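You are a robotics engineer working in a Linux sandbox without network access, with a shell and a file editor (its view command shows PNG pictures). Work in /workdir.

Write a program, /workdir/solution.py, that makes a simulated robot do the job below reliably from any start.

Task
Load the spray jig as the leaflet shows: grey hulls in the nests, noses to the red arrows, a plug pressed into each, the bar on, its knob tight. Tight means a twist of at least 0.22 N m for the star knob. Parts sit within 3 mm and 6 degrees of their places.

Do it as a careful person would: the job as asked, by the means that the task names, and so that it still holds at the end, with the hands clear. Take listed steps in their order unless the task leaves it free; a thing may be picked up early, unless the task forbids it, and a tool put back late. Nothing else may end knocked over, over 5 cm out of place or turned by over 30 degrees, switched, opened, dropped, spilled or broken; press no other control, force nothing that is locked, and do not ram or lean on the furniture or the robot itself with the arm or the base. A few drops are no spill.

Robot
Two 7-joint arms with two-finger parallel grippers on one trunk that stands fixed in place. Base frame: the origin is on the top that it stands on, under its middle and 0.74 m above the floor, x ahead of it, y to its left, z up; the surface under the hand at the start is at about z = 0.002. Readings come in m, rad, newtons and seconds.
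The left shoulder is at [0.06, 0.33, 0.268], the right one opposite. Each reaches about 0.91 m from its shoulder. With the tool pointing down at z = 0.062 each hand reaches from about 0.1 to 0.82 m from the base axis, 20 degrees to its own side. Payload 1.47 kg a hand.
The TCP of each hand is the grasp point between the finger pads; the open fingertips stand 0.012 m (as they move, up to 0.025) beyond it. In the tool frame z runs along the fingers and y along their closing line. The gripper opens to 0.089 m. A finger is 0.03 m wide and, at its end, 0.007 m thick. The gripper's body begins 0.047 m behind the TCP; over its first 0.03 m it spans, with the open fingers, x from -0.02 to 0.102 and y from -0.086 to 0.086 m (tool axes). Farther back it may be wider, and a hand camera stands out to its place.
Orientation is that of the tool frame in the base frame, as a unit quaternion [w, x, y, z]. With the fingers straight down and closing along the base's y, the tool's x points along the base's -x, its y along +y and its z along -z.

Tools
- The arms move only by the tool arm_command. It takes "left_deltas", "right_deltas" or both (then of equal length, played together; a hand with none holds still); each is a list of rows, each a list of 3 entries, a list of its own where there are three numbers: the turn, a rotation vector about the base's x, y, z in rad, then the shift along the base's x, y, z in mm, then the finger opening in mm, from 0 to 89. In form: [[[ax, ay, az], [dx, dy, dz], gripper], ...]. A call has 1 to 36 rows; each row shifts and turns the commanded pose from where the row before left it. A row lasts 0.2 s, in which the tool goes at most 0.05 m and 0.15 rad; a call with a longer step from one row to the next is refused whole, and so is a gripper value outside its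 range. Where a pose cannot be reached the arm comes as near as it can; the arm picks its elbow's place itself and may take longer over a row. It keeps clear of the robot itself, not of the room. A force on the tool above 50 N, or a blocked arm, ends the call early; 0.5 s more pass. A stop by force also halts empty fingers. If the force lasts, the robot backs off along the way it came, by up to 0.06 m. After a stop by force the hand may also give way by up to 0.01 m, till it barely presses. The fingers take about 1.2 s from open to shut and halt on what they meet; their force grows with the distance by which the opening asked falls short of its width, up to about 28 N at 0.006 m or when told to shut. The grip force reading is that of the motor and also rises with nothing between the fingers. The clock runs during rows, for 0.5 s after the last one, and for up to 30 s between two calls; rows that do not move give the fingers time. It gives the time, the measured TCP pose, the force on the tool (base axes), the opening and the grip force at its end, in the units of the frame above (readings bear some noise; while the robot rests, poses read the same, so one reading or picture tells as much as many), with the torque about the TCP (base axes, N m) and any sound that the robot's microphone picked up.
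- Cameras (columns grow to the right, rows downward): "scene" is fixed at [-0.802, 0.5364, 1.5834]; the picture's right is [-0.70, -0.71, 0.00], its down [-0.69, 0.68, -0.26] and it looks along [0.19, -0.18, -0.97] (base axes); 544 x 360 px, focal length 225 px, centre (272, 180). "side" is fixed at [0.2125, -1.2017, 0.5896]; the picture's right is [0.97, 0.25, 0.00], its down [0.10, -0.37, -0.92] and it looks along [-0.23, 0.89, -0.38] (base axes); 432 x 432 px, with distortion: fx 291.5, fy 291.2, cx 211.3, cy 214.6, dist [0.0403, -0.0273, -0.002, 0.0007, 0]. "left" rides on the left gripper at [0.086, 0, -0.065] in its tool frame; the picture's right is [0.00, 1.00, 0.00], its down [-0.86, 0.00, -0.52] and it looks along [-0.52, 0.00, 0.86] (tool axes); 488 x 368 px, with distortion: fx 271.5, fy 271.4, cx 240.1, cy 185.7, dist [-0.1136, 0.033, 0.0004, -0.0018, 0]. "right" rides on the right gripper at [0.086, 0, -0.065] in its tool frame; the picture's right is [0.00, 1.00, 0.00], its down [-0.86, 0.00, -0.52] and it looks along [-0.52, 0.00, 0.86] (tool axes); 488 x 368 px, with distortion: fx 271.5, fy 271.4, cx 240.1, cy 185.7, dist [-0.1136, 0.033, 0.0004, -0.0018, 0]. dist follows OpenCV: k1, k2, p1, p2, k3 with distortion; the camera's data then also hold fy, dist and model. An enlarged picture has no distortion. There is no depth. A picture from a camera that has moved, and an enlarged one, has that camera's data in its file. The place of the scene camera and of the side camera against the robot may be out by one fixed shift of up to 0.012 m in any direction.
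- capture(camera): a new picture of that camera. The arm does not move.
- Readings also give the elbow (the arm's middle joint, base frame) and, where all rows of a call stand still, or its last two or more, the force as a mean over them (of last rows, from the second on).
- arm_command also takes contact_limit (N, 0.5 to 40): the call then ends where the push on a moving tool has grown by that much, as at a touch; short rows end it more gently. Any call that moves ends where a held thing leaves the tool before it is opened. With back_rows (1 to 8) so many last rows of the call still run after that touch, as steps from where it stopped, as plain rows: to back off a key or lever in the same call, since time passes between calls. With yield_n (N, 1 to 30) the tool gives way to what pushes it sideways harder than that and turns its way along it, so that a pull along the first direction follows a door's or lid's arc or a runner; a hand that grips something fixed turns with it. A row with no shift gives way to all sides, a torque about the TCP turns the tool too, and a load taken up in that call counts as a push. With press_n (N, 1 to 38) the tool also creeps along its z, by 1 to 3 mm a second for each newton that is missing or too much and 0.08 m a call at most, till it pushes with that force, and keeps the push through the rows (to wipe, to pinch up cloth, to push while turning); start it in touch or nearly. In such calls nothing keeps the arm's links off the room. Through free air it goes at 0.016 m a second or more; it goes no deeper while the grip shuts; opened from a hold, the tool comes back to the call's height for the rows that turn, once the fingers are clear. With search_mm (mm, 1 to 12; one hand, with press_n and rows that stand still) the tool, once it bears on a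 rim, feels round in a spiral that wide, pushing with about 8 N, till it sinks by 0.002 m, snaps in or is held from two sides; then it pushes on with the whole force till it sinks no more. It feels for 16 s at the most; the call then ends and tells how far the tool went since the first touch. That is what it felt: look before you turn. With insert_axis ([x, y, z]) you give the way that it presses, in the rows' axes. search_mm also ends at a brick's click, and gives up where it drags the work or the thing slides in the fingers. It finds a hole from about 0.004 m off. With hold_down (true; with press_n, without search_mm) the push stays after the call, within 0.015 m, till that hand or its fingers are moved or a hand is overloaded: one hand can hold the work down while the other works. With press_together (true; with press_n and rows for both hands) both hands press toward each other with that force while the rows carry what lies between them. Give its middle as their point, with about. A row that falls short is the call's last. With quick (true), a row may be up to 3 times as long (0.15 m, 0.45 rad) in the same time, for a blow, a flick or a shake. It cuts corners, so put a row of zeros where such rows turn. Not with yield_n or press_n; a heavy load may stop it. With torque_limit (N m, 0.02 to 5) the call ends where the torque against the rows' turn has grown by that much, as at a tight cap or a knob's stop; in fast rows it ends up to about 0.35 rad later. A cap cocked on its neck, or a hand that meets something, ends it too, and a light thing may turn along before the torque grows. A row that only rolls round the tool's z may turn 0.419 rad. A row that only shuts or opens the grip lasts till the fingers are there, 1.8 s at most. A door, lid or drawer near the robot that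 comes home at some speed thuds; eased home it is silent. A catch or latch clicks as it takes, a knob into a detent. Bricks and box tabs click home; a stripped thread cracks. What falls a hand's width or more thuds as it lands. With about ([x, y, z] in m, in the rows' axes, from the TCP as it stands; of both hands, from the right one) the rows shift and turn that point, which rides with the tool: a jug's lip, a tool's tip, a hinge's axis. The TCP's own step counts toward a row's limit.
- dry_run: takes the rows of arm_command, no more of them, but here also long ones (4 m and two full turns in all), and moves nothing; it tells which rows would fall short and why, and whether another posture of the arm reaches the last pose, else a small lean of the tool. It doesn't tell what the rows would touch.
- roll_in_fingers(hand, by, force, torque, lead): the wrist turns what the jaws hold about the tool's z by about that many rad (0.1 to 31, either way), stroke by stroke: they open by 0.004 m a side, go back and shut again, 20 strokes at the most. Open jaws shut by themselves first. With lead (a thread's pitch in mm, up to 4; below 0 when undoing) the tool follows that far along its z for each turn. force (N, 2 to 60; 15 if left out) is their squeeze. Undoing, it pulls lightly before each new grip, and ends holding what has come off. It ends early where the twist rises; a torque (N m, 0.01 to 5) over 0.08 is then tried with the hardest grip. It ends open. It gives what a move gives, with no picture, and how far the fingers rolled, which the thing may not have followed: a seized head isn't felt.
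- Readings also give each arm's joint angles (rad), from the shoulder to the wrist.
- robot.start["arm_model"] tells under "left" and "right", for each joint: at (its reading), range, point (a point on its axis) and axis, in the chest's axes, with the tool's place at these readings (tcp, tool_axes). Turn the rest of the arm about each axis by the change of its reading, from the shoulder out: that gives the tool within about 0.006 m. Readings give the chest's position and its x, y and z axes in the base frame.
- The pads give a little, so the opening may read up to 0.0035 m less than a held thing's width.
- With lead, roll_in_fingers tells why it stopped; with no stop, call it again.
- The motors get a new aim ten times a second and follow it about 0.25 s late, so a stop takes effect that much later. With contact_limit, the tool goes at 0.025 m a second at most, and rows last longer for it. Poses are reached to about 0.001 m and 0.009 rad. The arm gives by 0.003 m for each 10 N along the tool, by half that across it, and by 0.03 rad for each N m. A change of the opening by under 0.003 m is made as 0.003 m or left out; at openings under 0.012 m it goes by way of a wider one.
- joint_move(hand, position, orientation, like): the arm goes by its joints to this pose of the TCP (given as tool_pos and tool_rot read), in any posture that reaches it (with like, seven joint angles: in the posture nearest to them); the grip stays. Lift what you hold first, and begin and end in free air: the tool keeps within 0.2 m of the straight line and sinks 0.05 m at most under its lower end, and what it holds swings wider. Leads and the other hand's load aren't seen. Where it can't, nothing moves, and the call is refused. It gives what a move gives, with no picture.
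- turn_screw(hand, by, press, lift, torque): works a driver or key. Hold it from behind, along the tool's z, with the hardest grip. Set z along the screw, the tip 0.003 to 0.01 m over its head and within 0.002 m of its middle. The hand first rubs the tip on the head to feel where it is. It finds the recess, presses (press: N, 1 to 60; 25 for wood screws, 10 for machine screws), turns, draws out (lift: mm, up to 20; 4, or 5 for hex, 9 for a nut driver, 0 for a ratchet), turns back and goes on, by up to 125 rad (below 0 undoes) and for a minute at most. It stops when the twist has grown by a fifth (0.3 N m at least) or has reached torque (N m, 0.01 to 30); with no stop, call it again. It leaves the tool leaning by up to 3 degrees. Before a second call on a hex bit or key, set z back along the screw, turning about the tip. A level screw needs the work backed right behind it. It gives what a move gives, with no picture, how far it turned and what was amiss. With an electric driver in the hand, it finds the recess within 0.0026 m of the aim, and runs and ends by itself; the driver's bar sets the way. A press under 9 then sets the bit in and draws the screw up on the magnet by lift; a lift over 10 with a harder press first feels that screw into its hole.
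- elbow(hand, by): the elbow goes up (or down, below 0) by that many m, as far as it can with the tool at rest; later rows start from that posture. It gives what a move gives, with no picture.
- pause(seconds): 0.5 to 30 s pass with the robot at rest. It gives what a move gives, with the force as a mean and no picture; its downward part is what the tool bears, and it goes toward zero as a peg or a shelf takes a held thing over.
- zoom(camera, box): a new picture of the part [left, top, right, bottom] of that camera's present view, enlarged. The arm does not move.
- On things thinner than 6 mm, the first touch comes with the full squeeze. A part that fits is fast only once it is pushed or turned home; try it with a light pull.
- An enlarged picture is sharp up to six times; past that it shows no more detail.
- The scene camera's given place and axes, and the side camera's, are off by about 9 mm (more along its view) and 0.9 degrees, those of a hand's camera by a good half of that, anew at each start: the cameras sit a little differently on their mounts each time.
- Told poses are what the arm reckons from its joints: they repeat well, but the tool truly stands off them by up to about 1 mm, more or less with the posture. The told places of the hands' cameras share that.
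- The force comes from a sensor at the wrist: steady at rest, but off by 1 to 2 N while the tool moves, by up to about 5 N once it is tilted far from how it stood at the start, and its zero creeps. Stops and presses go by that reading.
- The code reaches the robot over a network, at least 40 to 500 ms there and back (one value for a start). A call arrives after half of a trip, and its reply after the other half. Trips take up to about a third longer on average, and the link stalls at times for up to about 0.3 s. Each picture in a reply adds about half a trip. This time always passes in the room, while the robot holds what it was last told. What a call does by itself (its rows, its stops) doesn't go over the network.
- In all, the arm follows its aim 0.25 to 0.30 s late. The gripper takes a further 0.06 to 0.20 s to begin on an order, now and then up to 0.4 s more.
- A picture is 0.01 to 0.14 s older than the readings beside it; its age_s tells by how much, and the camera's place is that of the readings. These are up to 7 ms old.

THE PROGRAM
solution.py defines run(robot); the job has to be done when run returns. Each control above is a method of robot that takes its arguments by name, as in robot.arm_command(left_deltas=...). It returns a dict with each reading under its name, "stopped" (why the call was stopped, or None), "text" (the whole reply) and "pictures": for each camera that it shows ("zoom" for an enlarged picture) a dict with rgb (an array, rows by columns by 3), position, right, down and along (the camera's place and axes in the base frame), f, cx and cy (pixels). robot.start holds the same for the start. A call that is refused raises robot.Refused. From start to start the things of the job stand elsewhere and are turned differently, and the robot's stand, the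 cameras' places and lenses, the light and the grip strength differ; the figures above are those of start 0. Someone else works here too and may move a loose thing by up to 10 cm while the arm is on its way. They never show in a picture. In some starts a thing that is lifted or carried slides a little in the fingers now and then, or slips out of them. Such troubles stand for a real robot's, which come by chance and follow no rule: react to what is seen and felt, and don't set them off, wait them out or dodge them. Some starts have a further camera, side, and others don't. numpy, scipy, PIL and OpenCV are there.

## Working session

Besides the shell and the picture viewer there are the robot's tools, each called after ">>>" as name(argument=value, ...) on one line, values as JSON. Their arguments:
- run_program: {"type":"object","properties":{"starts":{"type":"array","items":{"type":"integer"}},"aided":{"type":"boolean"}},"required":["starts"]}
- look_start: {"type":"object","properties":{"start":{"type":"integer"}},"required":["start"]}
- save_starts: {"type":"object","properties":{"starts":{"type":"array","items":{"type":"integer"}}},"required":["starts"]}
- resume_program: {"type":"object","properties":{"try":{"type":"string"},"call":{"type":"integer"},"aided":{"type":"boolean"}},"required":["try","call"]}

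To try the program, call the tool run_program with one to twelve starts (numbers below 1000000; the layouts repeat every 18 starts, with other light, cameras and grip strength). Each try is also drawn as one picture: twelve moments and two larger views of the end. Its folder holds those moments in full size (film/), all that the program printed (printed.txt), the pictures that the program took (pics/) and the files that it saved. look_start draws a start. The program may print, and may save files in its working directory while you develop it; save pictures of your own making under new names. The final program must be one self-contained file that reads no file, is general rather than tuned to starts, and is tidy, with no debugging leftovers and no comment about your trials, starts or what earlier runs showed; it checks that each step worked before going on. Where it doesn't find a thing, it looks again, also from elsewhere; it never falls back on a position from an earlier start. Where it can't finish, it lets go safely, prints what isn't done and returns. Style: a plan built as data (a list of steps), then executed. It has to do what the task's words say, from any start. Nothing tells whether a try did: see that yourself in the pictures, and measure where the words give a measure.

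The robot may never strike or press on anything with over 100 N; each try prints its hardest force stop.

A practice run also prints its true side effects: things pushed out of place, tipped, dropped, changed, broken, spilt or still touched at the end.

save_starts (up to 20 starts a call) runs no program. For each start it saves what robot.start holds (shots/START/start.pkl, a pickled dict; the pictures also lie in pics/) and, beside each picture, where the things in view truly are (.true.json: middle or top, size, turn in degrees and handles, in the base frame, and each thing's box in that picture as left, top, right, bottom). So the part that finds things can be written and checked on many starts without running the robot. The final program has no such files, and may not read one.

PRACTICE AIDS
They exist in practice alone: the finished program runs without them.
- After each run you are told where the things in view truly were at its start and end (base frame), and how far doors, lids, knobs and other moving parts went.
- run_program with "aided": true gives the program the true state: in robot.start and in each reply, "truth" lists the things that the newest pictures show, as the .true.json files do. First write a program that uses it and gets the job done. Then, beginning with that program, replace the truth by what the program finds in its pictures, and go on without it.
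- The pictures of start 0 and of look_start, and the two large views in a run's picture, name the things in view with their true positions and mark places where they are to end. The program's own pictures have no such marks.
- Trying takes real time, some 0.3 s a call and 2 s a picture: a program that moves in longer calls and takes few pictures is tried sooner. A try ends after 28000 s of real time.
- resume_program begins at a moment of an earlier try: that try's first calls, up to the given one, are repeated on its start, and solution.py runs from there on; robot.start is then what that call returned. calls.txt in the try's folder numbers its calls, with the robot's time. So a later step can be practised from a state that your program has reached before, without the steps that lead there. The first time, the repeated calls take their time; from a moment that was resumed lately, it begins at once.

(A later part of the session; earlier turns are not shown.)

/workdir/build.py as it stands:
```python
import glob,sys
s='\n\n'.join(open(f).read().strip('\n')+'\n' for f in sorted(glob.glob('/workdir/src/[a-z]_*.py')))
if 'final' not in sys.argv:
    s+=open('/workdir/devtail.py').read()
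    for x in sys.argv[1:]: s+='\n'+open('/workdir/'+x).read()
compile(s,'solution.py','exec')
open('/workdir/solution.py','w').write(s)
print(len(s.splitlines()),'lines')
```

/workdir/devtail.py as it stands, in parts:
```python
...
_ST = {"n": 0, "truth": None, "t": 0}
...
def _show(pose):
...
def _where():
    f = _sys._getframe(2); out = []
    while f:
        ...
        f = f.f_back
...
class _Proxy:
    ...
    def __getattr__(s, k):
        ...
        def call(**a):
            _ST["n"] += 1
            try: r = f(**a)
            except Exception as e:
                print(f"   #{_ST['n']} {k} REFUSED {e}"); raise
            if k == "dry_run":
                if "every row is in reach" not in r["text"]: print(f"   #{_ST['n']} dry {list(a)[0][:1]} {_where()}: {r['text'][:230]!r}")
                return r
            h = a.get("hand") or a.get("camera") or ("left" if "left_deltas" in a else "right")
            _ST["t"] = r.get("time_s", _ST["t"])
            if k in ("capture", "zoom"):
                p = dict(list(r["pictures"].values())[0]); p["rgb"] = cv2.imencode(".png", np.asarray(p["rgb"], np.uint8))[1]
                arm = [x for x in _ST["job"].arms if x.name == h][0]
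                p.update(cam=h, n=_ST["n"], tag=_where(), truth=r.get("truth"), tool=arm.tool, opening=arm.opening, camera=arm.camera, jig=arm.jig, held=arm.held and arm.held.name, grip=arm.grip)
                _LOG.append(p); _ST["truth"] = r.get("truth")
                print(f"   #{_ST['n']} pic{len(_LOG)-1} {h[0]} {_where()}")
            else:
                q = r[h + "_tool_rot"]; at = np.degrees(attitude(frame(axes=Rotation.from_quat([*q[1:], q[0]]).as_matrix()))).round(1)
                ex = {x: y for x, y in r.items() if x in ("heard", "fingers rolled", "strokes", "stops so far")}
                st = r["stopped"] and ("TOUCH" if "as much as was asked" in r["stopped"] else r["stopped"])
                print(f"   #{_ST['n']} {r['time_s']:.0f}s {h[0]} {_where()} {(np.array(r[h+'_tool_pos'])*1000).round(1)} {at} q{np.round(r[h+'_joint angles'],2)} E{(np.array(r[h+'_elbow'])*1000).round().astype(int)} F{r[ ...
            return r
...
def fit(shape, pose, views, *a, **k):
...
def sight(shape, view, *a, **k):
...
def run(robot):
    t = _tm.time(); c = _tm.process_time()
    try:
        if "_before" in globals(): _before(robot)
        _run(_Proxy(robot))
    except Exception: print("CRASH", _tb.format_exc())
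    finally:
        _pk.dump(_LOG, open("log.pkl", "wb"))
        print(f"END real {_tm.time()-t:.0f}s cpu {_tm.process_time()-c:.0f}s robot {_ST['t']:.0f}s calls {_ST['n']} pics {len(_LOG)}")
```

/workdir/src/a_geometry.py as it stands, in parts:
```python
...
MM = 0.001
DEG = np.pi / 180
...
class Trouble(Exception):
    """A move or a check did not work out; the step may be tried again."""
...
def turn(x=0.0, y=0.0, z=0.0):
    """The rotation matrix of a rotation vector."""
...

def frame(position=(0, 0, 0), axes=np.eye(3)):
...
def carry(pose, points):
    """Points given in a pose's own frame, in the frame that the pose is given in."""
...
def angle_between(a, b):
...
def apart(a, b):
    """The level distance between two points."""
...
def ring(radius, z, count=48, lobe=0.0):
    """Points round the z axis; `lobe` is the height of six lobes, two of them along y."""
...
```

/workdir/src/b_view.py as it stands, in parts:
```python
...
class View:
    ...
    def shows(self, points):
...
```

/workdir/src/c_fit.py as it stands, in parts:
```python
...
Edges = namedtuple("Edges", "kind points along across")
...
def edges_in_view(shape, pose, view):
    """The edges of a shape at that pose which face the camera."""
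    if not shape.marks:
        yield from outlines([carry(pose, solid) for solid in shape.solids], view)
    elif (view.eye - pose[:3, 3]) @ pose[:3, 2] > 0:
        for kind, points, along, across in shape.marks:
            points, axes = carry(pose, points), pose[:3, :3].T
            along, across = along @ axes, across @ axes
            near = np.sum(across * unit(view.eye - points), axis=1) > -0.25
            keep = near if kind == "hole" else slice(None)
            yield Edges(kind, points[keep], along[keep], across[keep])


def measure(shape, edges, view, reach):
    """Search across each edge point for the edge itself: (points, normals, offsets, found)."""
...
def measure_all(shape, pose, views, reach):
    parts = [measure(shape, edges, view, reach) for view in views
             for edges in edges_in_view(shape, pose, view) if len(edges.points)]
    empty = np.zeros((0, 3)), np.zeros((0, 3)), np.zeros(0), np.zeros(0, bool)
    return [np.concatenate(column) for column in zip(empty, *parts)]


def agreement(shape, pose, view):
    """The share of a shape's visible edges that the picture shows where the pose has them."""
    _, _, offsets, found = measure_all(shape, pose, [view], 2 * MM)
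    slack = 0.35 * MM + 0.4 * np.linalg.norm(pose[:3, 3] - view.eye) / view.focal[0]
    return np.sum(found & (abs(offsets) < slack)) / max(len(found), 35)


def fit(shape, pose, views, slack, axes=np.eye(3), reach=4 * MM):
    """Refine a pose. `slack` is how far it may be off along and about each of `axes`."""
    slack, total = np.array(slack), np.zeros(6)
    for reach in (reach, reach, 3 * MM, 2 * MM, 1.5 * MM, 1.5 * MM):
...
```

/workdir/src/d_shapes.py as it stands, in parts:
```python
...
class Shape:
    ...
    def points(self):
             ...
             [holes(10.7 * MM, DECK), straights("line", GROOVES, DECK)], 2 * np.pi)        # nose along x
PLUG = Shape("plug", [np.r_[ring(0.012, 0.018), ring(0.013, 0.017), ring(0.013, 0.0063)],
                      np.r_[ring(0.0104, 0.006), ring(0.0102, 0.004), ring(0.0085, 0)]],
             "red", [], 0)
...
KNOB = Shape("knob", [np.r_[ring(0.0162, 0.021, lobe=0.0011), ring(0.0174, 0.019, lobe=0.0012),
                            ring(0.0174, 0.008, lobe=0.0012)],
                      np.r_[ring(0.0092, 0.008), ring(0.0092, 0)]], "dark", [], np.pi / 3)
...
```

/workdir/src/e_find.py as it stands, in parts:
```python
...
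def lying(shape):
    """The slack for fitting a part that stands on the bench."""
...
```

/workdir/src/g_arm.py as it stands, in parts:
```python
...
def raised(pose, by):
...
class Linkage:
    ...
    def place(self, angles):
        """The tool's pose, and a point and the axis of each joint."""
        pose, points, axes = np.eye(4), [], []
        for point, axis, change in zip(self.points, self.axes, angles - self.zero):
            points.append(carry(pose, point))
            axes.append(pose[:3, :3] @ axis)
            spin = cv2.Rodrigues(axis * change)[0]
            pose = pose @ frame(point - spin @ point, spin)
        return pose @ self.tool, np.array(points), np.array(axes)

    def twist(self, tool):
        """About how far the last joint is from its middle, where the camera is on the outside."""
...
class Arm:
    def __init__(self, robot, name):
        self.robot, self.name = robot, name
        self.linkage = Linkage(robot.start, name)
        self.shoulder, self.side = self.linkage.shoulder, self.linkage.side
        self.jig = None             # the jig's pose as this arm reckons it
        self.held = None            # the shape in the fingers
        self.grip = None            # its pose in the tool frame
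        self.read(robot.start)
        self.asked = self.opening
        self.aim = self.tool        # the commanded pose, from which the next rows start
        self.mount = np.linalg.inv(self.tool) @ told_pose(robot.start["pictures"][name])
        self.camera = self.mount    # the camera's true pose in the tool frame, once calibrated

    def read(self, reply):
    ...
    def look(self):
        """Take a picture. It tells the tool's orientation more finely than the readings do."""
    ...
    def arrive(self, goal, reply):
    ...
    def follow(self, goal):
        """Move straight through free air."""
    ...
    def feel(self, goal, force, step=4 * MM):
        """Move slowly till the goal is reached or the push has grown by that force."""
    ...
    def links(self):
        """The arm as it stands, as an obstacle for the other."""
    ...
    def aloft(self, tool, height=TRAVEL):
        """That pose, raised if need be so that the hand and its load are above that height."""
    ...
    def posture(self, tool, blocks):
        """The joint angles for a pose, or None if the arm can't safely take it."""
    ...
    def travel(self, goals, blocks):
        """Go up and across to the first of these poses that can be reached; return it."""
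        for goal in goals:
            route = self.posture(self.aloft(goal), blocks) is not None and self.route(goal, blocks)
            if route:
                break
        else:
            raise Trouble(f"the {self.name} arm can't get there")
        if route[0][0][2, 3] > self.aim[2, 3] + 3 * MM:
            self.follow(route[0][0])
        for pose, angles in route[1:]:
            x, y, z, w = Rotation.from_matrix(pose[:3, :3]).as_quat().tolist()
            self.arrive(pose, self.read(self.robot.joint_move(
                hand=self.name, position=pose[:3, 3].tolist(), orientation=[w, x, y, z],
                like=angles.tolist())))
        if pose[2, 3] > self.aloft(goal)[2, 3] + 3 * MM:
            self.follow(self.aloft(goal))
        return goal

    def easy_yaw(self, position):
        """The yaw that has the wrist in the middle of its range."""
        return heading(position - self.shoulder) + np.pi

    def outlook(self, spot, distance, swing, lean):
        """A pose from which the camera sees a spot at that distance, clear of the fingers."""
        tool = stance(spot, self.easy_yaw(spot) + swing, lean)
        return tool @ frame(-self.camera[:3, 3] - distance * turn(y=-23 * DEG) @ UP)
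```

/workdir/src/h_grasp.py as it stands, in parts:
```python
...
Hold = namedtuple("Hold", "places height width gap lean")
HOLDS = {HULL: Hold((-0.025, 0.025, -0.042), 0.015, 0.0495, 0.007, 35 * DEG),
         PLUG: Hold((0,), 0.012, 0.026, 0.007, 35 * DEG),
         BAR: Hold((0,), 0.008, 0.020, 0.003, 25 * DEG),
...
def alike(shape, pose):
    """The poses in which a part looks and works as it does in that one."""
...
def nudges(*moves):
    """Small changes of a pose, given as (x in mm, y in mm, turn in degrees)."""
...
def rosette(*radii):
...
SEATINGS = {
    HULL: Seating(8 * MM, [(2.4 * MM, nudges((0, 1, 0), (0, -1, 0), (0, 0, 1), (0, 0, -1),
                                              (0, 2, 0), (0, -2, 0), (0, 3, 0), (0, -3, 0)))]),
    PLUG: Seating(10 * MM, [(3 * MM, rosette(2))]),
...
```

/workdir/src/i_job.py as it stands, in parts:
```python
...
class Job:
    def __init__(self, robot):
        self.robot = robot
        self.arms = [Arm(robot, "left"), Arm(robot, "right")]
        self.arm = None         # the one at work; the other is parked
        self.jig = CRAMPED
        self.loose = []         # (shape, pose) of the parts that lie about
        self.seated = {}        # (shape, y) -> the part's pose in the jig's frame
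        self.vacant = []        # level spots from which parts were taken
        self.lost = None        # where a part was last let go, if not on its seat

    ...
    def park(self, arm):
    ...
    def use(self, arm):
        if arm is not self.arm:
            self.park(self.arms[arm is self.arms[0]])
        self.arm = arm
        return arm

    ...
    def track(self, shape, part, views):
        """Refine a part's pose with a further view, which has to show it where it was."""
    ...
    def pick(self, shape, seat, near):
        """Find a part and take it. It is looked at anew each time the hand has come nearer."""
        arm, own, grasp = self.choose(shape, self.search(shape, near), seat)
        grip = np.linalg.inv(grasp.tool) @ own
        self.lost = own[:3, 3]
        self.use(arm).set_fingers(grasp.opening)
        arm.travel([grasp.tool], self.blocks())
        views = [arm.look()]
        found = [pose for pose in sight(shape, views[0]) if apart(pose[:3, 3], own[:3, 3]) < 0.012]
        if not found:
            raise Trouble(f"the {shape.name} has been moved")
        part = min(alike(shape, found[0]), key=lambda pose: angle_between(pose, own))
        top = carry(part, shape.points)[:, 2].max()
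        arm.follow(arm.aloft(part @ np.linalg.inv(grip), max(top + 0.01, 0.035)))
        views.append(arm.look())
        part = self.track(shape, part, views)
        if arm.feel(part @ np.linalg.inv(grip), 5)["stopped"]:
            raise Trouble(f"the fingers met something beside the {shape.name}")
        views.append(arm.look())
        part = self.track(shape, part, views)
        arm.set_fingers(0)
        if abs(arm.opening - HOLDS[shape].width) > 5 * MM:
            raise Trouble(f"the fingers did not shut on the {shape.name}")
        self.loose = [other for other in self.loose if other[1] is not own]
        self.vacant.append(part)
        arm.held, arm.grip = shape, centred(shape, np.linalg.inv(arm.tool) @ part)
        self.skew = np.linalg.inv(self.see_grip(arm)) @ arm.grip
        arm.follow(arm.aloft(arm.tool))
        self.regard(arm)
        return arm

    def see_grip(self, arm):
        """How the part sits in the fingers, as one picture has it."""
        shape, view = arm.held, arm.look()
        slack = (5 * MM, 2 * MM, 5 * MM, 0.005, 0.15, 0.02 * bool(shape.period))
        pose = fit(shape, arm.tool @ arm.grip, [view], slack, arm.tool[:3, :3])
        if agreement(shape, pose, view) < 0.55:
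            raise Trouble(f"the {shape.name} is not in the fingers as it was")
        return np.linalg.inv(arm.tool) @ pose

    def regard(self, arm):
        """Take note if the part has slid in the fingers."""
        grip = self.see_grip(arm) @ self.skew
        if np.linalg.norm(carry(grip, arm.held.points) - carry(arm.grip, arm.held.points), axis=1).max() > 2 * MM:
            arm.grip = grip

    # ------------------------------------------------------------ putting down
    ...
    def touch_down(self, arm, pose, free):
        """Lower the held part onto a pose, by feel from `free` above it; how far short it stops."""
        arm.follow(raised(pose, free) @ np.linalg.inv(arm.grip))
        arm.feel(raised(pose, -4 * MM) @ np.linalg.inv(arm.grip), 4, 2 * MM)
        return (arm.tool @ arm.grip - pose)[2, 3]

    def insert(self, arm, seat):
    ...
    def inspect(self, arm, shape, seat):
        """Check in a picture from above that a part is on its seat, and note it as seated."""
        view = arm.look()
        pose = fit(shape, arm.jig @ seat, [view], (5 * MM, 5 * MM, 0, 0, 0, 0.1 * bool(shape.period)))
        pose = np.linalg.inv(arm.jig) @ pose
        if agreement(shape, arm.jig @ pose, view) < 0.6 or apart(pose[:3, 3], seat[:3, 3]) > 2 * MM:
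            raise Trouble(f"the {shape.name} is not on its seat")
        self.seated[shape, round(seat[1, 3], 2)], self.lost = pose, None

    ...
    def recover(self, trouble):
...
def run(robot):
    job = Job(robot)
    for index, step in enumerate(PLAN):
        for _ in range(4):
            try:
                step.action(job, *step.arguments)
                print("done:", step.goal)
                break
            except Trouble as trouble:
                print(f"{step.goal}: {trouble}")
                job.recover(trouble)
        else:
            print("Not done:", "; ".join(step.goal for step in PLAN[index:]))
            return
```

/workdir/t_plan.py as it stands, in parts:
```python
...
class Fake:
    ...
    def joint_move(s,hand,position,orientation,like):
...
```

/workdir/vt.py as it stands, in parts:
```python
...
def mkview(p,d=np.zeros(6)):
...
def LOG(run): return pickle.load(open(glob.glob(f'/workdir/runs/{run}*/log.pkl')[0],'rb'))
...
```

View /workdir/a.png

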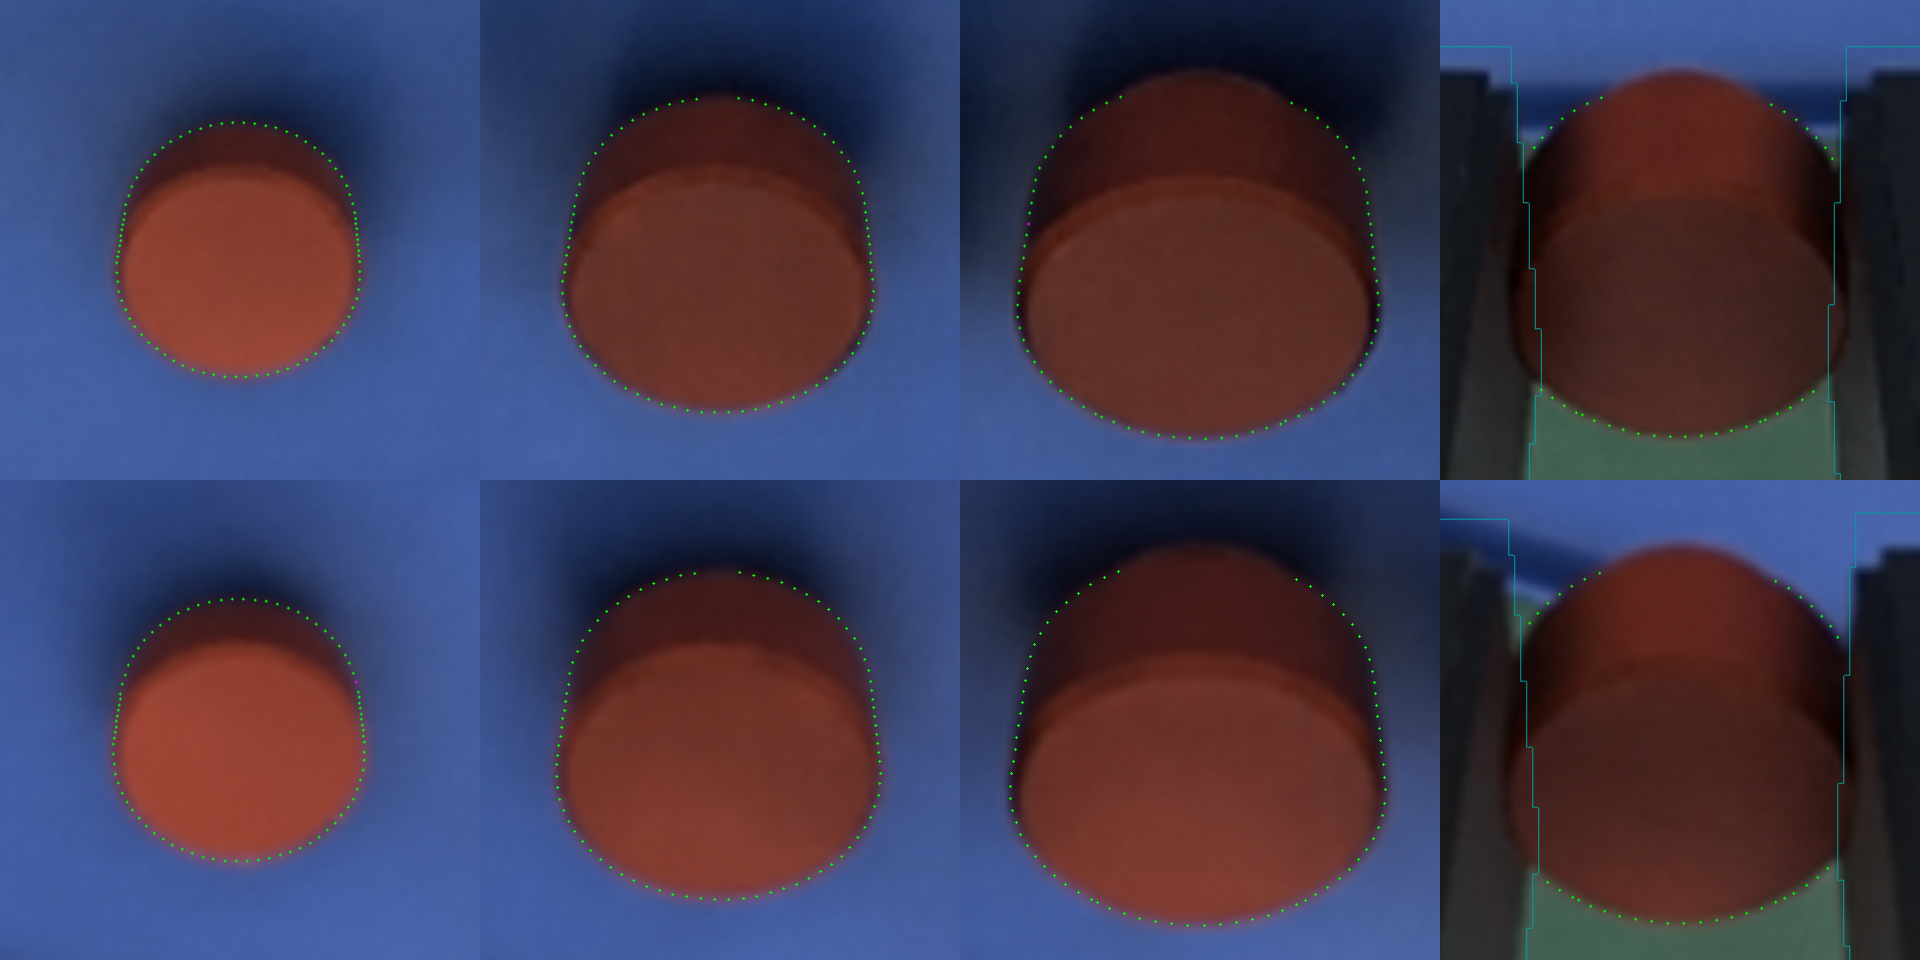

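```bash
cd /workdir && cat > t_n.py <<'E'
from vt import *
import collections
R=collections.defaultdict(list)
for run in ('019_start0','019_start1','019_start6','019_start9'):
    L=LOG(run)
    for p in L:
        if not p['truth'] or p['held'] or not ('pick<' in p['tag'] or 'search' in p['tag'] or 'inspect' in p['tag']) or 'see_grip' in p['tag']: continue
        q=dict(p); v=mkview(q)
        for x in p['truth']:
            for sh in (PLUG,KNOB):
                if x['name'].endswith(sh.name) and v.shows(np.array(x['centre']))[0]:
                    t=frame(x['centre'],turn(z=x['yaw']*DEG))@frame(-sh.middle)
                    if sh is KNOB: t=max([t@frame(axes=turn(z=a*DEG)) for a in (0,20,40)],key=lambda t:agreement(sh,fit(sh,t,[v],lying(sh)),v))
                    f=fit(sh,t,[v],(.05,.05,.05,0,0,0.2*(sh is KNOB)))
                    d=np.linalg.norm(x['centre']-v.eye); e=np.linalg.norm(carry(f,sh.middle)-v.eye)-d
                    if agreement(sh,f,v)>0.8: R[sh.name,'jig' if x['centre'][2]>0.025 else 'low',min(round(d/0.04)*0.04,0.32)].append(e/d*100)
                    sz=x['size']
for k in sorted(R): print(k,len(R[k]),np.round([np.mean(R[k]),np.std(R[k])],2))
E
python3 t_n.py
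```

```text
('knob', 'low', 0.32) 33 [1.11 1.44]
('plug', 'jig', 0.16) 11 [1.65 0.44]
('plug', 'jig', 0.2) 2 [5.72 3.63]
('plug', 'jig', 0.24) 1 [2.31 0.  ]
('plug', 'jig', 0.28) 1 [18.71  0.  ]
('plug', 'jig', 0.32) 12 [5.23 3.48]
('plug', 'low', 0.12) 19 [1.37 0.64]
('plug', 'low', 0.16) 33 [1.31 0.52]
('plug', 'low', 0.2) 15 [1.6  0.47]
('plug', 'low', 0.24) 22 [1.94 0.69]
('plug', 'low', 0.28) 20 [1.33 0.9 ]
('plug', 'low', 0.32) 63 [3.55 1.62]
```

```bash
cd /workdir && cat > ed.py <<'E'
def sub(f,a,b):
    f='/workdir/src/'+f if not f.endswith('tail.py') and not f.startswith('t_') else f
    s=open(f).read(); assert s.count(a)==1,(f,s.count(a),a); open(f,'w').write(s.replace(a,b))
E
python3 - <<'E'
from ed import sub
sub('d_shapes.py','ring(0.012, 0.018), ring(0.013, 0.017), ring(0.013, 0.0063)','ring(0.0118, 0.018), ring(0.0128, 0.017), ring(0.0128, 0.0063)')
sub('d_shapes.py','ring(0.0104, 0.006), ring(0.0102, 0.004), ring(0.0085, 0)','ring(0.0102, 0.006), ring(0.0100, 0.004), ring(0.0083, 0)')
sub('h_grasp.py','PLUG: Hold((0,), 0.012, 0.026, 0.007, 35 * DEG)','PLUG: Hold((0,), 0.013, 0.0256, 0.009, 35 * DEG)')
sub('h_grasp.py','''nudges((0, 1, 0), (0, -1, 0), (0, 0, 1), (0, 0, -1),
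                                              (0, 2, 0), (0, -2, 0), (0, 3, 0), (0, -3, 0)))]),''','''nudges((-1.5, 0, 0), (1.5, 0, 0), (0, 1.5, 0), (0, -1.5, 0),
                                              (0, 0, 1), (0, 0, -1)) + rosette(2.8))]),''')
sub('c_fit.py','''    """The share of a shape's visible edges that the picture shows where the pose has them."""
    _, _, offsets, found = measure_all(shape, pose, [view], 2 * MM)
    slack = 0.35 * MM + 0.4 * np.linalg.norm(pose[:3, 3] - view.eye) / view.focal[0]
    return np.sum(found & (abs(offsets) < slack)) / max(len(found), 35)
''','''    """The share of a shape's visible edges that the picture shows where the pose has them.
    Each kind of edge counts the same."""
    slack = 0.35 * MM + 0.4 * np.linalg.norm(pose[:3, 3] - view.eye) / view.focal[0]
    hits = {}
    for edges in edges_in_view(shape, pose, view):
        _, _, offsets, found = measure(shape, edges, view, 2 * MM)
        hits.setdefault(edges.kind, []).extend(found & (abs(offsets) < slack))
    return np.mean([sum(kind) / max(len(kind), 20) for kind in hits.values()] or [0])
''')
sub('c_fit.py','''             for edges in edges_in_view(shape, pose, view) if len(edges.points)]''','''             for edges in edges_in_view(shape, pose, view)]''')
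sub('c_fit.py','''            keep = near if kind == "hole" else slice(None)
            yield Edges(kind, points[keep], along[keep], across[keep])''','''            keep = near | (kind != "hole")
            if keep.any():
                yield Edges(kind, points[keep], along[keep], across[keep])''')
sub('g_arm.py','''        for goal in goals:
            route = self.posture(self.aloft(goal), blocks) is not None and self.route(goal, blocks)
            if route:
                break
        else:
            raise Trouble(f"the {self.name} arm can't get there")
        if route[0][0][2, 3] > self.aim[2, 3] + 3 * MM:
            self.follow(route[0][0])
        for pose, angles in route[1:]:
            x, y, z, w = Rotation.from_matrix(pose[:3, :3]).as_quat().tolist()
            self.arrive(pose, self.read(self.robot.joint_move(
                hand=self.name, position=pose[:3, 3].tolist(), orientation=[w, x, y, z],
                like=angles.tolist())))
        if pose[2, 3] > self.aloft(goal)[2, 3] + 3 * MM:
            self.follow(self.aloft(goal))
        return goal
''','''        for goal in goals:
            route = self.posture(self.aloft(goal), blocks) is not None and self.route(goal, blocks)
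            if route:
                self.rise_or_sink(route[0][0])
                if all(self.swing(*station) for station in route[1:]):
                    self.rise_or_sink(self.aloft(goal))
                    return goal
        raise Trouble(f"the {self.name} arm can't get there")

    def rise_or_sink(self, goal):
        if abs(goal - self.aim)[2, 3] > 3 * MM:
            self.follow(goal)

    def swing(self, goal, angles):
        """Go to a pose in that posture; False if the robot finds itself in the way."""
        x, y, z, w = Rotation.from_matrix(goal[:3, :3]).as_quat().tolist()
        try:
            reply = self.robot.joint_move(hand=self.name, position=goal[:3, 3].tolist(),
                                          orientation=[w, x, y, z], like=angles.tolist())
        except self.robot.Refused:
            return False
        self.arrive(goal, self.read(reply))
        return True
''')
sub('i_job.py','''        views = [arm.look()]
        found = [pose for pose in sight(shape, views[0]) if apart(pose[:3, 3], own[:3, 3]) < 0.012]
        if not found:
            raise Trouble(f"the {shape.name} has been moved")
        part = min(alike(shape, found[0]), key=lambda pose: angle_between(pose, own))
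''','''        views = [arm.look()]
        part = self.track(shape, fit(shape, own, views, lying(shape), reach=6 * MM), views)
''')
sub('i_job.py','''        grip = self.see_grip(arm) @ self.skew
        if np.linalg.norm(carry(grip, arm.held.points) - carry(arm.grip, arm.held.points), axis=1).max() > 2 * MM:
            arm.grip = grip
''','''        shape, view = arm.held, arm.look()
        was = arm.tool @ arm.grip @ np.linalg.inv(self.skew)
        now = self.see_grip(arm, view)
        if (np.linalg.norm(carry(now, shape.points) - carry(was, shape.points), axis=1).max() > 1.5 * MM
                and agreement(shape, now, view) > agreement(shape, was, view) + 0.1):
            arm.grip = np.linalg.inv(arm.tool) @ now @ self.skew
            print("      SLID", _show(was), _show(now))
''')
sub('i_job.py','''    def see_grip(self, arm):
        """How the part sits in the fingers, as one picture has it."""
        shape, view = arm.held, arm.look()
''','''    def see_grip(self, arm, view):
        """The held part's pose, as one picture has it."""
        shape = arm.held
''')
sub('i_job.py','''        return np.linalg.inv(arm.tool) @ pose

    def regard''','''        return pose

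    def regard''')
sub('i_job.py','''self.skew = np.linalg.inv(self.see_grip(arm)) @ arm.grip''','''self.skew = np.linalg.inv(self.see_grip(arm, arm.look())) @ arm.tool @ arm.grip''')
sub('i_job.py','''        arm.feel(raised(pose, -4 * MM) @ np.linalg.inv(arm.grip), 4, 2 * MM)
''','''        arm.feel(raised(pose, -4 * MM) @ np.linalg.inv(arm.grip), 4, 2 * MM)
        self.regard(arm)
''')
sub('i_job.py','apart(pose[:3, 3], seat[:3, 3]) > 2 * MM','apart(pose[:3, 3], seat[:3, 3]) > 3.5 * MM')
sub('i_job.py','''        self.seated[shape, round(seat[1, 3], 2)], self.lost = pose, None''','''        self.seated[shape, round(seat[1, 3], 2)], self.lost = pose, None''')
sub('i_job.py','''        for _ in range(4):
            try:''','''        for _ in range(5):
            try:''')
sub('i_job.py','''                job.recover(trouble)
''','''                try:
                    job.recover(trouble)
                except Trouble as again:
                    print("recover:", again)
''')
# in-hand truth in the log
sub('devtail.py','''                print(f"   #{_ST['n']} pic{len(_LOG)-1} {h[0]} {_where()}")
''','''                ex = ""
                if arm.held and r.get("truth"):
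                    c = [x for x in r["truth"] if x["name"].endswith(arm.held.name)]
                    if c:
                        k = min(c, key=lambda x: np.linalg.norm(np.array(x["centre"]) - arm.tool[:3, 3]))
                        ex = f"HELD {arm.held.name} {(carry(np.linalg.inv(arm.tool), k['centre'])*1000).round(1)} tilt {k.get('tilt')}"
                print(f"   #{_ST['n']} pic{len(_LOG)-1} {h[0]} {_where()} {ex}")
''')
sub('devtail.py','''        print(f"END real''','''        print("\\n" * 60)
        print(f"END real''')
E
python3 build.py
```

```text
1311 lines
```

```bash
cd /workdir && python3 - <<'E'
from ed import sub
sub('g_arm.py','''        for goal in goals:
            route = self.posture''','''        blocks = blocks + self.other.links()
        for goal in goals:
            route = self.posture''')
sub('g_arm.py','''        self.jig = None             # the jig's pose as this arm reckons it
''','''        self.other = None           # the robot's other arm
        self.jig = None             # the jig's pose as this arm reckons it
''')
sub('i_job.py','''        self.arms = [Arm(robot, "left"), Arm(robot, "right")]
''','''        self.arms = left, right = Arm(robot, "left"), Arm(robot, "right")
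        left.other, right.other = right, left
''')
sub('i_job.py','self.park(self.arms[arm is self.arms[0]])','self.park(arm.other)')
sub('devtail.py','print("\\n" * 60)','print(".\\n" * 80 + " " * 3000)')
E
python3 t_plan.py | grep -v added | grep -c FAIL; python3 build.py
```

```text
0
1314 lines
```

>>> run_program(starts=[18,19,20,21,22,23,24,25], aided=true)

```text
start 18: the program ran to its end; ended at 4 s after 1 calls; force stops 0; side effects: none; picture: runs/022_start18/film.png
truly, at the start (base frame, m): primed hull middle [0.313, 0.486, 0.017], turned -70.0 degrees; primed hull middle [0.338, 0.408, 0.017], turned -75.0 degrees; primed hull middle [0.456, -0.237, 0.017], turned 100.0 degrees; primed hull middle [0.468, -0.318, 0.017], turned -84.0 degrees; clamp bar middle [0.438, 0.065, 0.008], turned -96.0 degrees; masking plug middle [0.224, 0.372, 0.015], turned -72.0 degrees; masking plug middle [0.338, -0.254, 0.015], turned -82.0 degrees; masking plug middle [0.349, -0.335, 0.015], turned -82.0 degrees; star knob middle [0.158, -0.115, 0.011], turned 157.0 degrees; leaflet middle [0.599, 0.06, 0.133], turned -91.0 degrees; blue kitting tray middle [0.283, 0.434, 0.007], turned -72.0 degrees; blue kitting tray middle [0.418, -0.284, 0.007], turned -82.0 degrees
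truly, at the end (base frame, m): primed hull middle [0.313, 0.486, 0.017], turned -70.0 degrees; primed hull middle [0.338, 0.408, 0.017], turned -75.0 degrees; primed hull middle [0.456, -0.237, 0.017], turned 100.0 degrees; primed hull middle [0.468, -0.318, 0.017], turned -84.0 degrees; clamp bar middle [0.438, 0.065, 0.008], turned -96.0 degrees; masking plug middle [0.224, 0.372, 0.015], turned -72.0 degrees; masking plug middle [0.338, -0.254, 0.015], turned -82.0 degrees; masking plug middle [0.349, -0.335, 0.015], turned -82.0 degrees; star knob middle [0.158, -0.115, 0.011], turned 157.0 degrees; blue kitting tray middle [0.283, 0.434, 0.007], turned -72.0 degrees; leaflet middle [0.599, 0.06, 0.133], turned -91.0 degrees; blue kitting tray middle [0.418, -0.284, 0.007], turned -82.0 degrees
                                                                                                                                                                                                                                                                                                                                                                                                                                                                                                                                                                                                                                                                                                                                                                                                                                                                                                                                                                                                                                                                                                                                                                                                                                                                                                                                                                                                                                                                                                                                                                                                                                                  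                                                                                                                                                                                                                                                                                                                                                                                                                                                                                                                                                                                                                                                                                                                                                                                                                                                                                                      
END real 3s cpu 0s robot 0s calls 1 pics 0

start 19: the program ran to its end; ended at 4 s after 1 calls; force stops 0; side effects: none; picture: runs/022_start19/film.png
truly, at the start (base frame, m): primed hull middle [0.37, 0.366, 0.017], turned -111.0 degrees; primed hull middle [0.338, 0.291, 0.017], turned -116.0 degrees; primed hull middle [0.38, -0.288, 0.017], turned 103.0 degrees; primed hull middle [0.395, -0.369, 0.017], turned -81.0 degrees; clamp bar middle [0.455, -0.004, 0.008], turned -87.0 degrees; masking plug middle [0.259, 0.413, 0.015], turned -113.0 degrees; masking plug middle [0.227, 0.338, 0.015], turned -113.0 degrees; masking plug middle [0.262, -0.311, 0.015], turned -79.0 degrees; masking plug middle [0.277, -0.391, 0.015], turned -79.0 degrees; star knob middle [0.022, -0.182, 0.011], turned 49.0 degrees; leaflet middle [0.598, 0.01, 0.133], turned -90.0 degrees; blue kitting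 tray middle [0.343, -0.337, 0.007], turned -79.0 degrees; blue kitting tray middle [0.312, 0.346, 0.007], turned -113.0 degrees
truly, at the end (base frame, m): primed hull middle [0.37, 0.366, 0.017], turned -111.0 degrees; primed hull middle [0.338, 0.291, 0.017], turned -116.0 degrees; primed hull middle [0.38, -0.288, 0.017], turned 103.0 degrees; primed hull middle [0.395, -0.369, 0.017], turned -81.0 degrees; clamp bar middle [0.455, -0.004, 0.008], turned -87.0 degrees; masking plug middle [0.259, 0.413, 0.015], turned -113.0 degrees; masking plug middle [0.227, 0.338, 0.015], turned -113.0 degrees; masking plug middle [0.262, -0.311, 0.015], turned -79.0 degrees; masking plug middle [0.277, -0.391, 0.015], turned -79.0 degrees; star knob middle [0.022, -0.182, 0.011], turned 49.0 degrees; blue kitting tray middle [0.312, 0.346, 0.007], turned -113.0 degrees; blue kitting tray middle [0.343, -0.337, 0.007], turned -79.0 degrees; leaflet middle [0.598, 0.01, 0.133], turned -90.0 degrees
                                                                                                                                                                                                                                                                                                                                                                                                                                                                                                                                                                                                                                                                                                                                                                                                                                                                                                                                                                                                                                                                                                                                                                                                                                                                                                                                                                                                                                             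                                                                                                                                                                                                                                                                                                                                                                                                                                                                                                                                                                                                                                                                                                                                                                                                                                                                                                                                                                                                                                                                                                           
END real 3s cpu 0s robot 0s calls 1 pics 0

start 20: the program ran to its end; ended at 4 s after 1 calls; force stops 0; side effects: none; picture: runs/022_start20/film.png
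truly, at the start (base frame, m): primed hull middle [0.367, 0.358, 0.017], turned -63.0 degrees; primed hull middle [0.402, 0.283, 0.017], turned -68.0 degrees; primed hull middle [0.344, -0.356, 0.017], turned 97.0 degrees; primed hull middle [0.351, -0.438, 0.017], turned -87.0 degrees; clamp bar middle [0.485, -0.109, 0.008], turned -89.0 degrees; masking plug middle [0.224, -0.366, 0.015], turned -85.0 degrees; masking plug middle [0.231, -0.448, 0.015], turned -85.0 degrees; star knob middle [0.224, 0.022, 0.012], turned -175.0 degrees; leaflet middle [0.647, 0.0, 0.133], turned -89.0 degrees; blue kitting tray middle [0.303, -0.401, 0.007], turned -85.0 degrees; blue kitting tray middle [0.344, 0.302, 0.007], turned -65.0 degrees
truly, at the end (base frame, m): primed hull middle [0.367, 0.358, 0.017], turned -63.0 degrees; primed hull middle [0.402, 0.283, 0.017], turned -68.0 degrees; primed hull middle [0.344, -0.356, 0.017], turned 97.0 degrees; primed hull middle [0.351, -0.438, 0.017], turned -87.0 degrees; clamp bar middle [0.485, -0.109, 0.008], turned -89.0 degrees; masking plug middle [0.224, -0.366, 0.015], turned -85.0 degrees; masking plug middle [0.231, -0.448, 0.015], turned -85.0 degrees; star knob middle [0.224, 0.022, 0.012], turned -175.0 degrees; blue kitting tray middle [0.344, 0.302, 0.007], turned -65.0 degrees; blue kitting tray middle [0.303, -0.401, 0.007], turned -85.0 degrees
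                                                                                                                                                                                                                                                                                                                                                                                                                                                                                                                                                                                                                                                                                                                                                                                                                                                                                                                                                                                                                                                                                                                                                                                                                                                                                                                                                                                                                                                                                                                                                                                                                                                                                                                                                                                                                                                                                                                                                                                                                                                                                                                                                                                                                                                                                                                                                                                                                                                                                                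                                                        
END real 3s cpu 0s robot 0s calls 1 pics 0

start 21: the program ran to its end; ended at 4 s after 1 calls; force stops 0; side effects: none; picture: runs/022_start21/film.png
truly, at the start (base frame, m): primed hull middle [0.348, 0.384, 0.017], turned -97.0 degrees; primed hull middle [0.335, 0.304, 0.017], turned -102.0 degrees; primed hull middle [0.355, -0.275, 0.017], turned 102.0 degrees; primed hull middle [0.369, -0.356, 0.017], turned -82.0 degrees; clamp bar middle [0.51, 0.041, 0.008], turned -91.0 degrees; masking plug middle [0.23, 0.404, 0.015], turned -99.0 degrees; masking plug middle [0.217, 0.323, 0.015], turned -99.0 degrees; masking plug middle [0.237, -0.295, 0.015], turned -80.0 degrees; masking plug middle [0.251, -0.376, 0.015], turned -80.0 degrees; star knob middle [0.178, 0.058, 0.011], turned 75.0 degrees; leaflet middle [0.643, -0.027, 0.133], turned -88.0 degrees; blue kitting tray middle [0.318, -0.323, 0.007], turned -80.0 degrees; blue kitting tray middle [0.297, 0.351, 0.007], turned -99.0 degrees
truly, at the end (base frame, m): primed hull middle [0.348, 0.384, 0.017], turned -97.0 degrees; primed hull middle [0.335, 0.304, 0.017], turned -102.0 degrees; primed hull middle [0.355, -0.275, 0.017], turned 102.0 degrees; primed hull middle [0.369, -0.356, 0.017], turned -82.0 degrees; clamp bar middle [0.51, 0.041, 0.008], turned -91.0 degrees; masking plug middle [0.23, 0.404, 0.015], turned -99.0 degrees; masking plug middle [0.217, 0.323, 0.015], turned -99.0 degrees; masking plug middle [0.237, -0.295, 0.015], turned -80.0 degrees; masking plug middle [0.251, -0.376, 0.015], turned -80.0 degrees; star knob middle [0.178, 0.058, 0.011], turned 75.0 degrees; blue kitting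 tray middle [0.297, 0.351, 0.007], turned -99.0 degrees; leaflet middle [0.643, -0.027, 0.133], turned -88.0 degrees; blue kitting tray middle [0.318, -0.323, 0.007], turned -80.0 degrees
                                                                                                                                                                                                                                                                                                                                                                                                                                                                                                                                                                                                                                                                                                                                                                                                                                                                                                                                                                                                                                                                                                                                                                                                                                                                                                                                                                                                                                                                                                                                                                                                                                                                                                                                                                                                                                                                                                                                                                                                                                                                                                                                                                                                                                                                                                   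                                                                                                                                                                                                                                                     
END real 3s cpu 0s robot 0s calls 1 pics 0

start 22: the program ran to its end; ended at 4 s after 1 calls; force stops 0; side effects: none; picture: runs/022_start22/film.png
truly, at the start (base frame, m): primed hull middle [0.348, 0.402, 0.017], turned -95.0 degrees; primed hull middle [0.338, 0.321, 0.017], turned -100.0 degrees; primed hull middle [0.37, -0.316, 0.017], turned 83.0 degrees; primed hull middle [0.357, -0.397, 0.017], turned -101.0 degrees; clamp bar middle [0.453, -0.014, 0.008], turned -84.0 degrees; masking plug middle [0.229, 0.417, 0.015], turned -97.0 degrees; masking plug middle [0.219, 0.335, 0.015], turned -97.0 degrees; masking plug middle [0.252, -0.297, 0.015], turned -99.0 degrees; masking plug middle [0.238, -0.378, 0.015], turned -99.0 degrees; star knob middle [0.192, -0.136, 0.012], turned -145.0 degrees; blue kitting tray middle [0.319, -0.35, 0.007], turned -99.0 degrees; leaflet middle [0.601, -0.035, 0.133], turned -90.0 degrees; blue kitting tray middle [0.299, 0.367, 0.007], turned -97.0 degrees
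truly, at the end (base frame, m): primed hull middle [0.348, 0.402, 0.017], turned -95.0 degrees; primed hull middle [0.338, 0.321, 0.017], turned -100.0 degrees; primed hull middle [0.37, -0.316, 0.017], turned 83.0 degrees; primed hull middle [0.357, -0.397, 0.017], turned -101.0 degrees; clamp bar middle [0.453, -0.014, 0.008], turned -84.0 degrees; masking plug middle [0.229, 0.417, 0.015], turned -97.0 degrees; masking plug middle [0.219, 0.335, 0.015], turned -97.0 degrees; masking plug middle [0.252, -0.297, 0.015], turned -99.0 degrees; masking plug middle [0.238, -0.378, 0.015], turned -99.0 degrees; star knob middle [0.192, -0.136, 0.012], turned -145.0 degrees; blue kitting tray middle [0.299, 0.367, 0.007], turned -97.0 degrees; blue kitting tray middle [0.319, -0.35, 0.007], turned -99.0 degrees; leaflet middle [0.601, -0.035, 0.133], turned -90.0 degrees
                                                                                                                                                                                                                                                                                                                                                                                                                                                                                                                                                                                                                                                                                                                                                                                                                                                                                                                                                                                                                                                                                                                                                                                                                                                                                                                                                                                                                                                                                                                                                                              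                                                                                                                                                                                                                                                                                                                                                                                                                                                                                                                                                                                                                                                                                                                                                                                                                                                                                                                                                                          
END real 3s cpu 0s robot 0s calls 1 pics 0

start 23: the program ran to its end; ended at 4 s after 1 calls; force stops 0; side effects: none; picture: runs/022_start23/film.png
truly, at the start (base frame, m): primed hull middle [0.366, 0.371, 0.017], turned -86.0 degrees; primed hull middle [0.368, 0.289, 0.017], turned -91.0 degrees; primed hull middle [0.387, -0.374, 0.017], turned 91.0 degrees; primed hull middle [0.385, -0.456, 0.017], turned -93.0 degrees; clamp bar middle [0.503, -0.081, 0.008], turned -89.0 degrees; masking plug middle [0.246, 0.367, 0.015], turned -88.0 degrees; masking plug middle [0.248, 0.285, 0.015], turned -88.0 degrees; masking plug middle [0.267, -0.371, 0.015], turned -91.0 degrees; masking plug middle [0.265, -0.453, 0.015], turned -91.0 degrees; star knob middle [0.125, 0.032, 0.011], turned 24.0 degrees; blue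 kitting tray middle [0.322, 0.328, 0.007], turned -88.0 degrees; leaflet middle [0.641, -0.12, 0.133], turned -91.0 degrees; blue kitting tray middle [0.341, -0.414, 0.007], turned -91.0 degrees
truly, at the end (base frame, m): primed hull middle [0.366, 0.371, 0.017], turned -86.0 degrees; primed hull middle [0.368, 0.289, 0.017], turned -91.0 degrees; primed hull middle [0.387, -0.374, 0.017], turned 91.0 degrees; primed hull middle [0.385, -0.456, 0.017], turned -93.0 degrees; clamp bar middle [0.503, -0.081, 0.008], turned -89.0 degrees; masking plug middle [0.246, 0.367, 0.015], turned -88.0 degrees; masking plug middle [0.248, 0.285, 0.015], turned -88.0 degrees; masking plug middle [0.267, -0.371, 0.015], turned -91.0 degrees; masking plug middle [0.265, -0.453, 0.015], turned -91.0 degrees; star knob middle [0.125, 0.032, 0.011], turned 24.0 degrees; blue kitting tray middle [0.322, 0.328, 0.007], turned -88.0 degrees; leaflet middle [0.641, -0.12, 0.133], turned -91.0 degrees; blue kitting tray middle [0.341, -0.414, 0.007], turned -91.0 degrees
                                                                                                                                                                                                                                                                                                                                                                                                                                                                                                                                                                                                                                                                                                                                                                                                                                                                                                                                                                                                                                                                                                                                                                                                                                                                                                                                                                              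                                                                                                                                                                                                                                                                                                                                                                                                                                                                                                                                                                                                                                                                                                                                                                                                                                                                                                                                                                                                                                                                                                                                                                          
END real 2s cpu 0s robot 0s calls 1 pics 0

start 24: the program ran to its end; ended at 4 s after 1 calls; force stops 0; side effects: none; picture: runs/022_start24/film.png
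truly, at the start (base frame, m): primed hull middle [0.418, 0.328, 0.017], turned -82.0 degrees; primed hull middle [0.426, 0.246, 0.017], turned -87.0 degrees; primed hull middle [0.324, -0.352, 0.017], turned 84.0 degrees; primed hull middle [0.312, -0.433, 0.017], turned -100.0 degrees; clamp bar middle [0.462, -0.058, 0.008], turned -89.0 degrees; masking plug middle [0.299, 0.316, 0.015], turned -84.0 degrees; masking plug middle [0.307, 0.234, 0.015], turned -84.0 degrees; masking plug middle [0.205, -0.334, 0.015], turned -98.0 degrees; masking plug middle [0.193, -0.415, 0.015], turned -98.0 degrees; star knob middle [0.188, -0.129, 0.011], turned 15.0 degrees; blue kitting tray middle [0.377, 0.282, 0.007], turned -84.0 degrees; leaflet middle [0.638, -0.049, 0.133], turned -89.0 degrees; blue kitting tray middle [0.274, -0.386, 0.007], turned -98.0 degrees
truly, at the end (base frame, m): primed hull middle [0.418, 0.328, 0.017], turned -82.0 degrees; primed hull middle [0.426, 0.246, 0.017], turned -87.0 degrees; primed hull middle [0.324, -0.352, 0.017], turned 84.0 degrees; primed hull middle [0.312, -0.433, 0.017], turned -100.0 degrees; clamp bar middle [0.462, -0.058, 0.008], turned -89.0 degrees; masking plug middle [0.299, 0.316, 0.015], turned -84.0 degrees; masking plug middle [0.307, 0.234, 0.015], turned -84.0 degrees; masking plug middle [0.205, -0.334, 0.015], turned -98.0 degrees; masking plug middle [0.193, -0.415, 0.015], turned -98.0 degrees; star knob middle [0.188, -0.129, 0.011], turned 15.0 degrees; blue kitting tray middle [0.377, 0.282, 0.007], turned -84.0 degrees; blue kitting tray middle [0.274, -0.386, 0.007], turned -98.0 degrees; leaflet middle [0.638, -0.049, 0.133], turned -89.0 degrees
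                                                                                                                                                                                                                                                                                                                                                                                                                                                                                                                                                                                                                                                                                                                                                                                                                                                                                                                                                                                                                                                                                                                                                                                                                                                                                                                                                                                                                                                                                                                                                                                                                                                                                                                                                                                                                                                                                                                                                                                                                                                                                                                                                                                                                                                                                                                                                                                                                                                                                                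                                                        
END real 3s cpu 0s robot 0s calls 1 pics 0

start 25: the program ran to its end; ended at 4 s after 1 calls; force stops 0; side effects: none; picture: runs/022_start25/film.png
truly, at the start (base frame, m): primed hull middle [0.334, 0.429, 0.017], turned -63.0 degrees; primed hull middle [0.369, 0.355, 0.017], turned -68.0 degrees; primed hull middle [0.365, -0.31, 0.017], turned 79.0 degrees; primed hull middle [0.346, -0.39, 0.017], turned -105.0 degrees; clamp bar middle [0.503, 0.003, 0.008], turned -92.0 degrees; masking plug middle [0.226, 0.377, 0.015], turned -65.0 degrees; masking plug middle [0.261, 0.303, 0.015], turned -65.0 degrees; masking plug middle [0.248, -0.283, 0.015], turned -103.0 degrees; masking plug middle [0.229, -0.363, 0.015], turned -103.0 degrees; star knob middle [0.205, -0.043, 0.011], turned 175.0 degrees; leaflet middle [0.638, -0.09, 0.133], turned -89.0 degrees; blue kitting tray middle [0.311, 0.372, 0.007], turned -65.0 degrees; blue kitting tray middle [0.312, -0.34, 0.007], turned -103.0 degrees
truly, at the end (base frame, m): primed hull middle [0.334, 0.429, 0.017], turned -63.0 degrees; primed hull middle [0.369, 0.355, 0.017], turned -68.0 degrees; primed hull middle [0.365, -0.31, 0.017], turned 79.0 degrees; primed hull middle [0.346, -0.39, 0.017], turned -105.0 degrees; clamp bar middle [0.503, 0.003, 0.008], turned -92.0 degrees; masking plug middle [0.226, 0.377, 0.015], turned -65.0 degrees; masking plug middle [0.261, 0.303, 0.015], turned -65.0 degrees; masking plug middle [0.248, -0.283, 0.015], turned -103.0 degrees; masking plug middle [0.229, -0.363, 0.015], turned -103.0 degrees; star knob middle [0.205, -0.043, 0.011], turned 175.0 degrees; blue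 kitting tray middle [0.311, 0.372, 0.007], turned -65.0 degrees; leaflet middle [0.638, -0.09, 0.133], turned -89.0 degrees; blue kitting tray middle [0.312, -0.34, 0.007], turned -103.0 degrees
                                                                                                                                                                                                                                                                                                                                                                                                                                                                                                                                                                                                                                                                                                                                                                                                                                                                                                                                                                                                                                                                                                                                                                                                                                                                                                                                                                                                                                                                                                                                                                                                                                                                                                                                                                                                                                                                                                                                                                                                                                                                                                                                                                                                                                                                                            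                                                                                                                                                                                                                                                            
END real 3s cpu 0s robot 0s calls 1 pics 0
```

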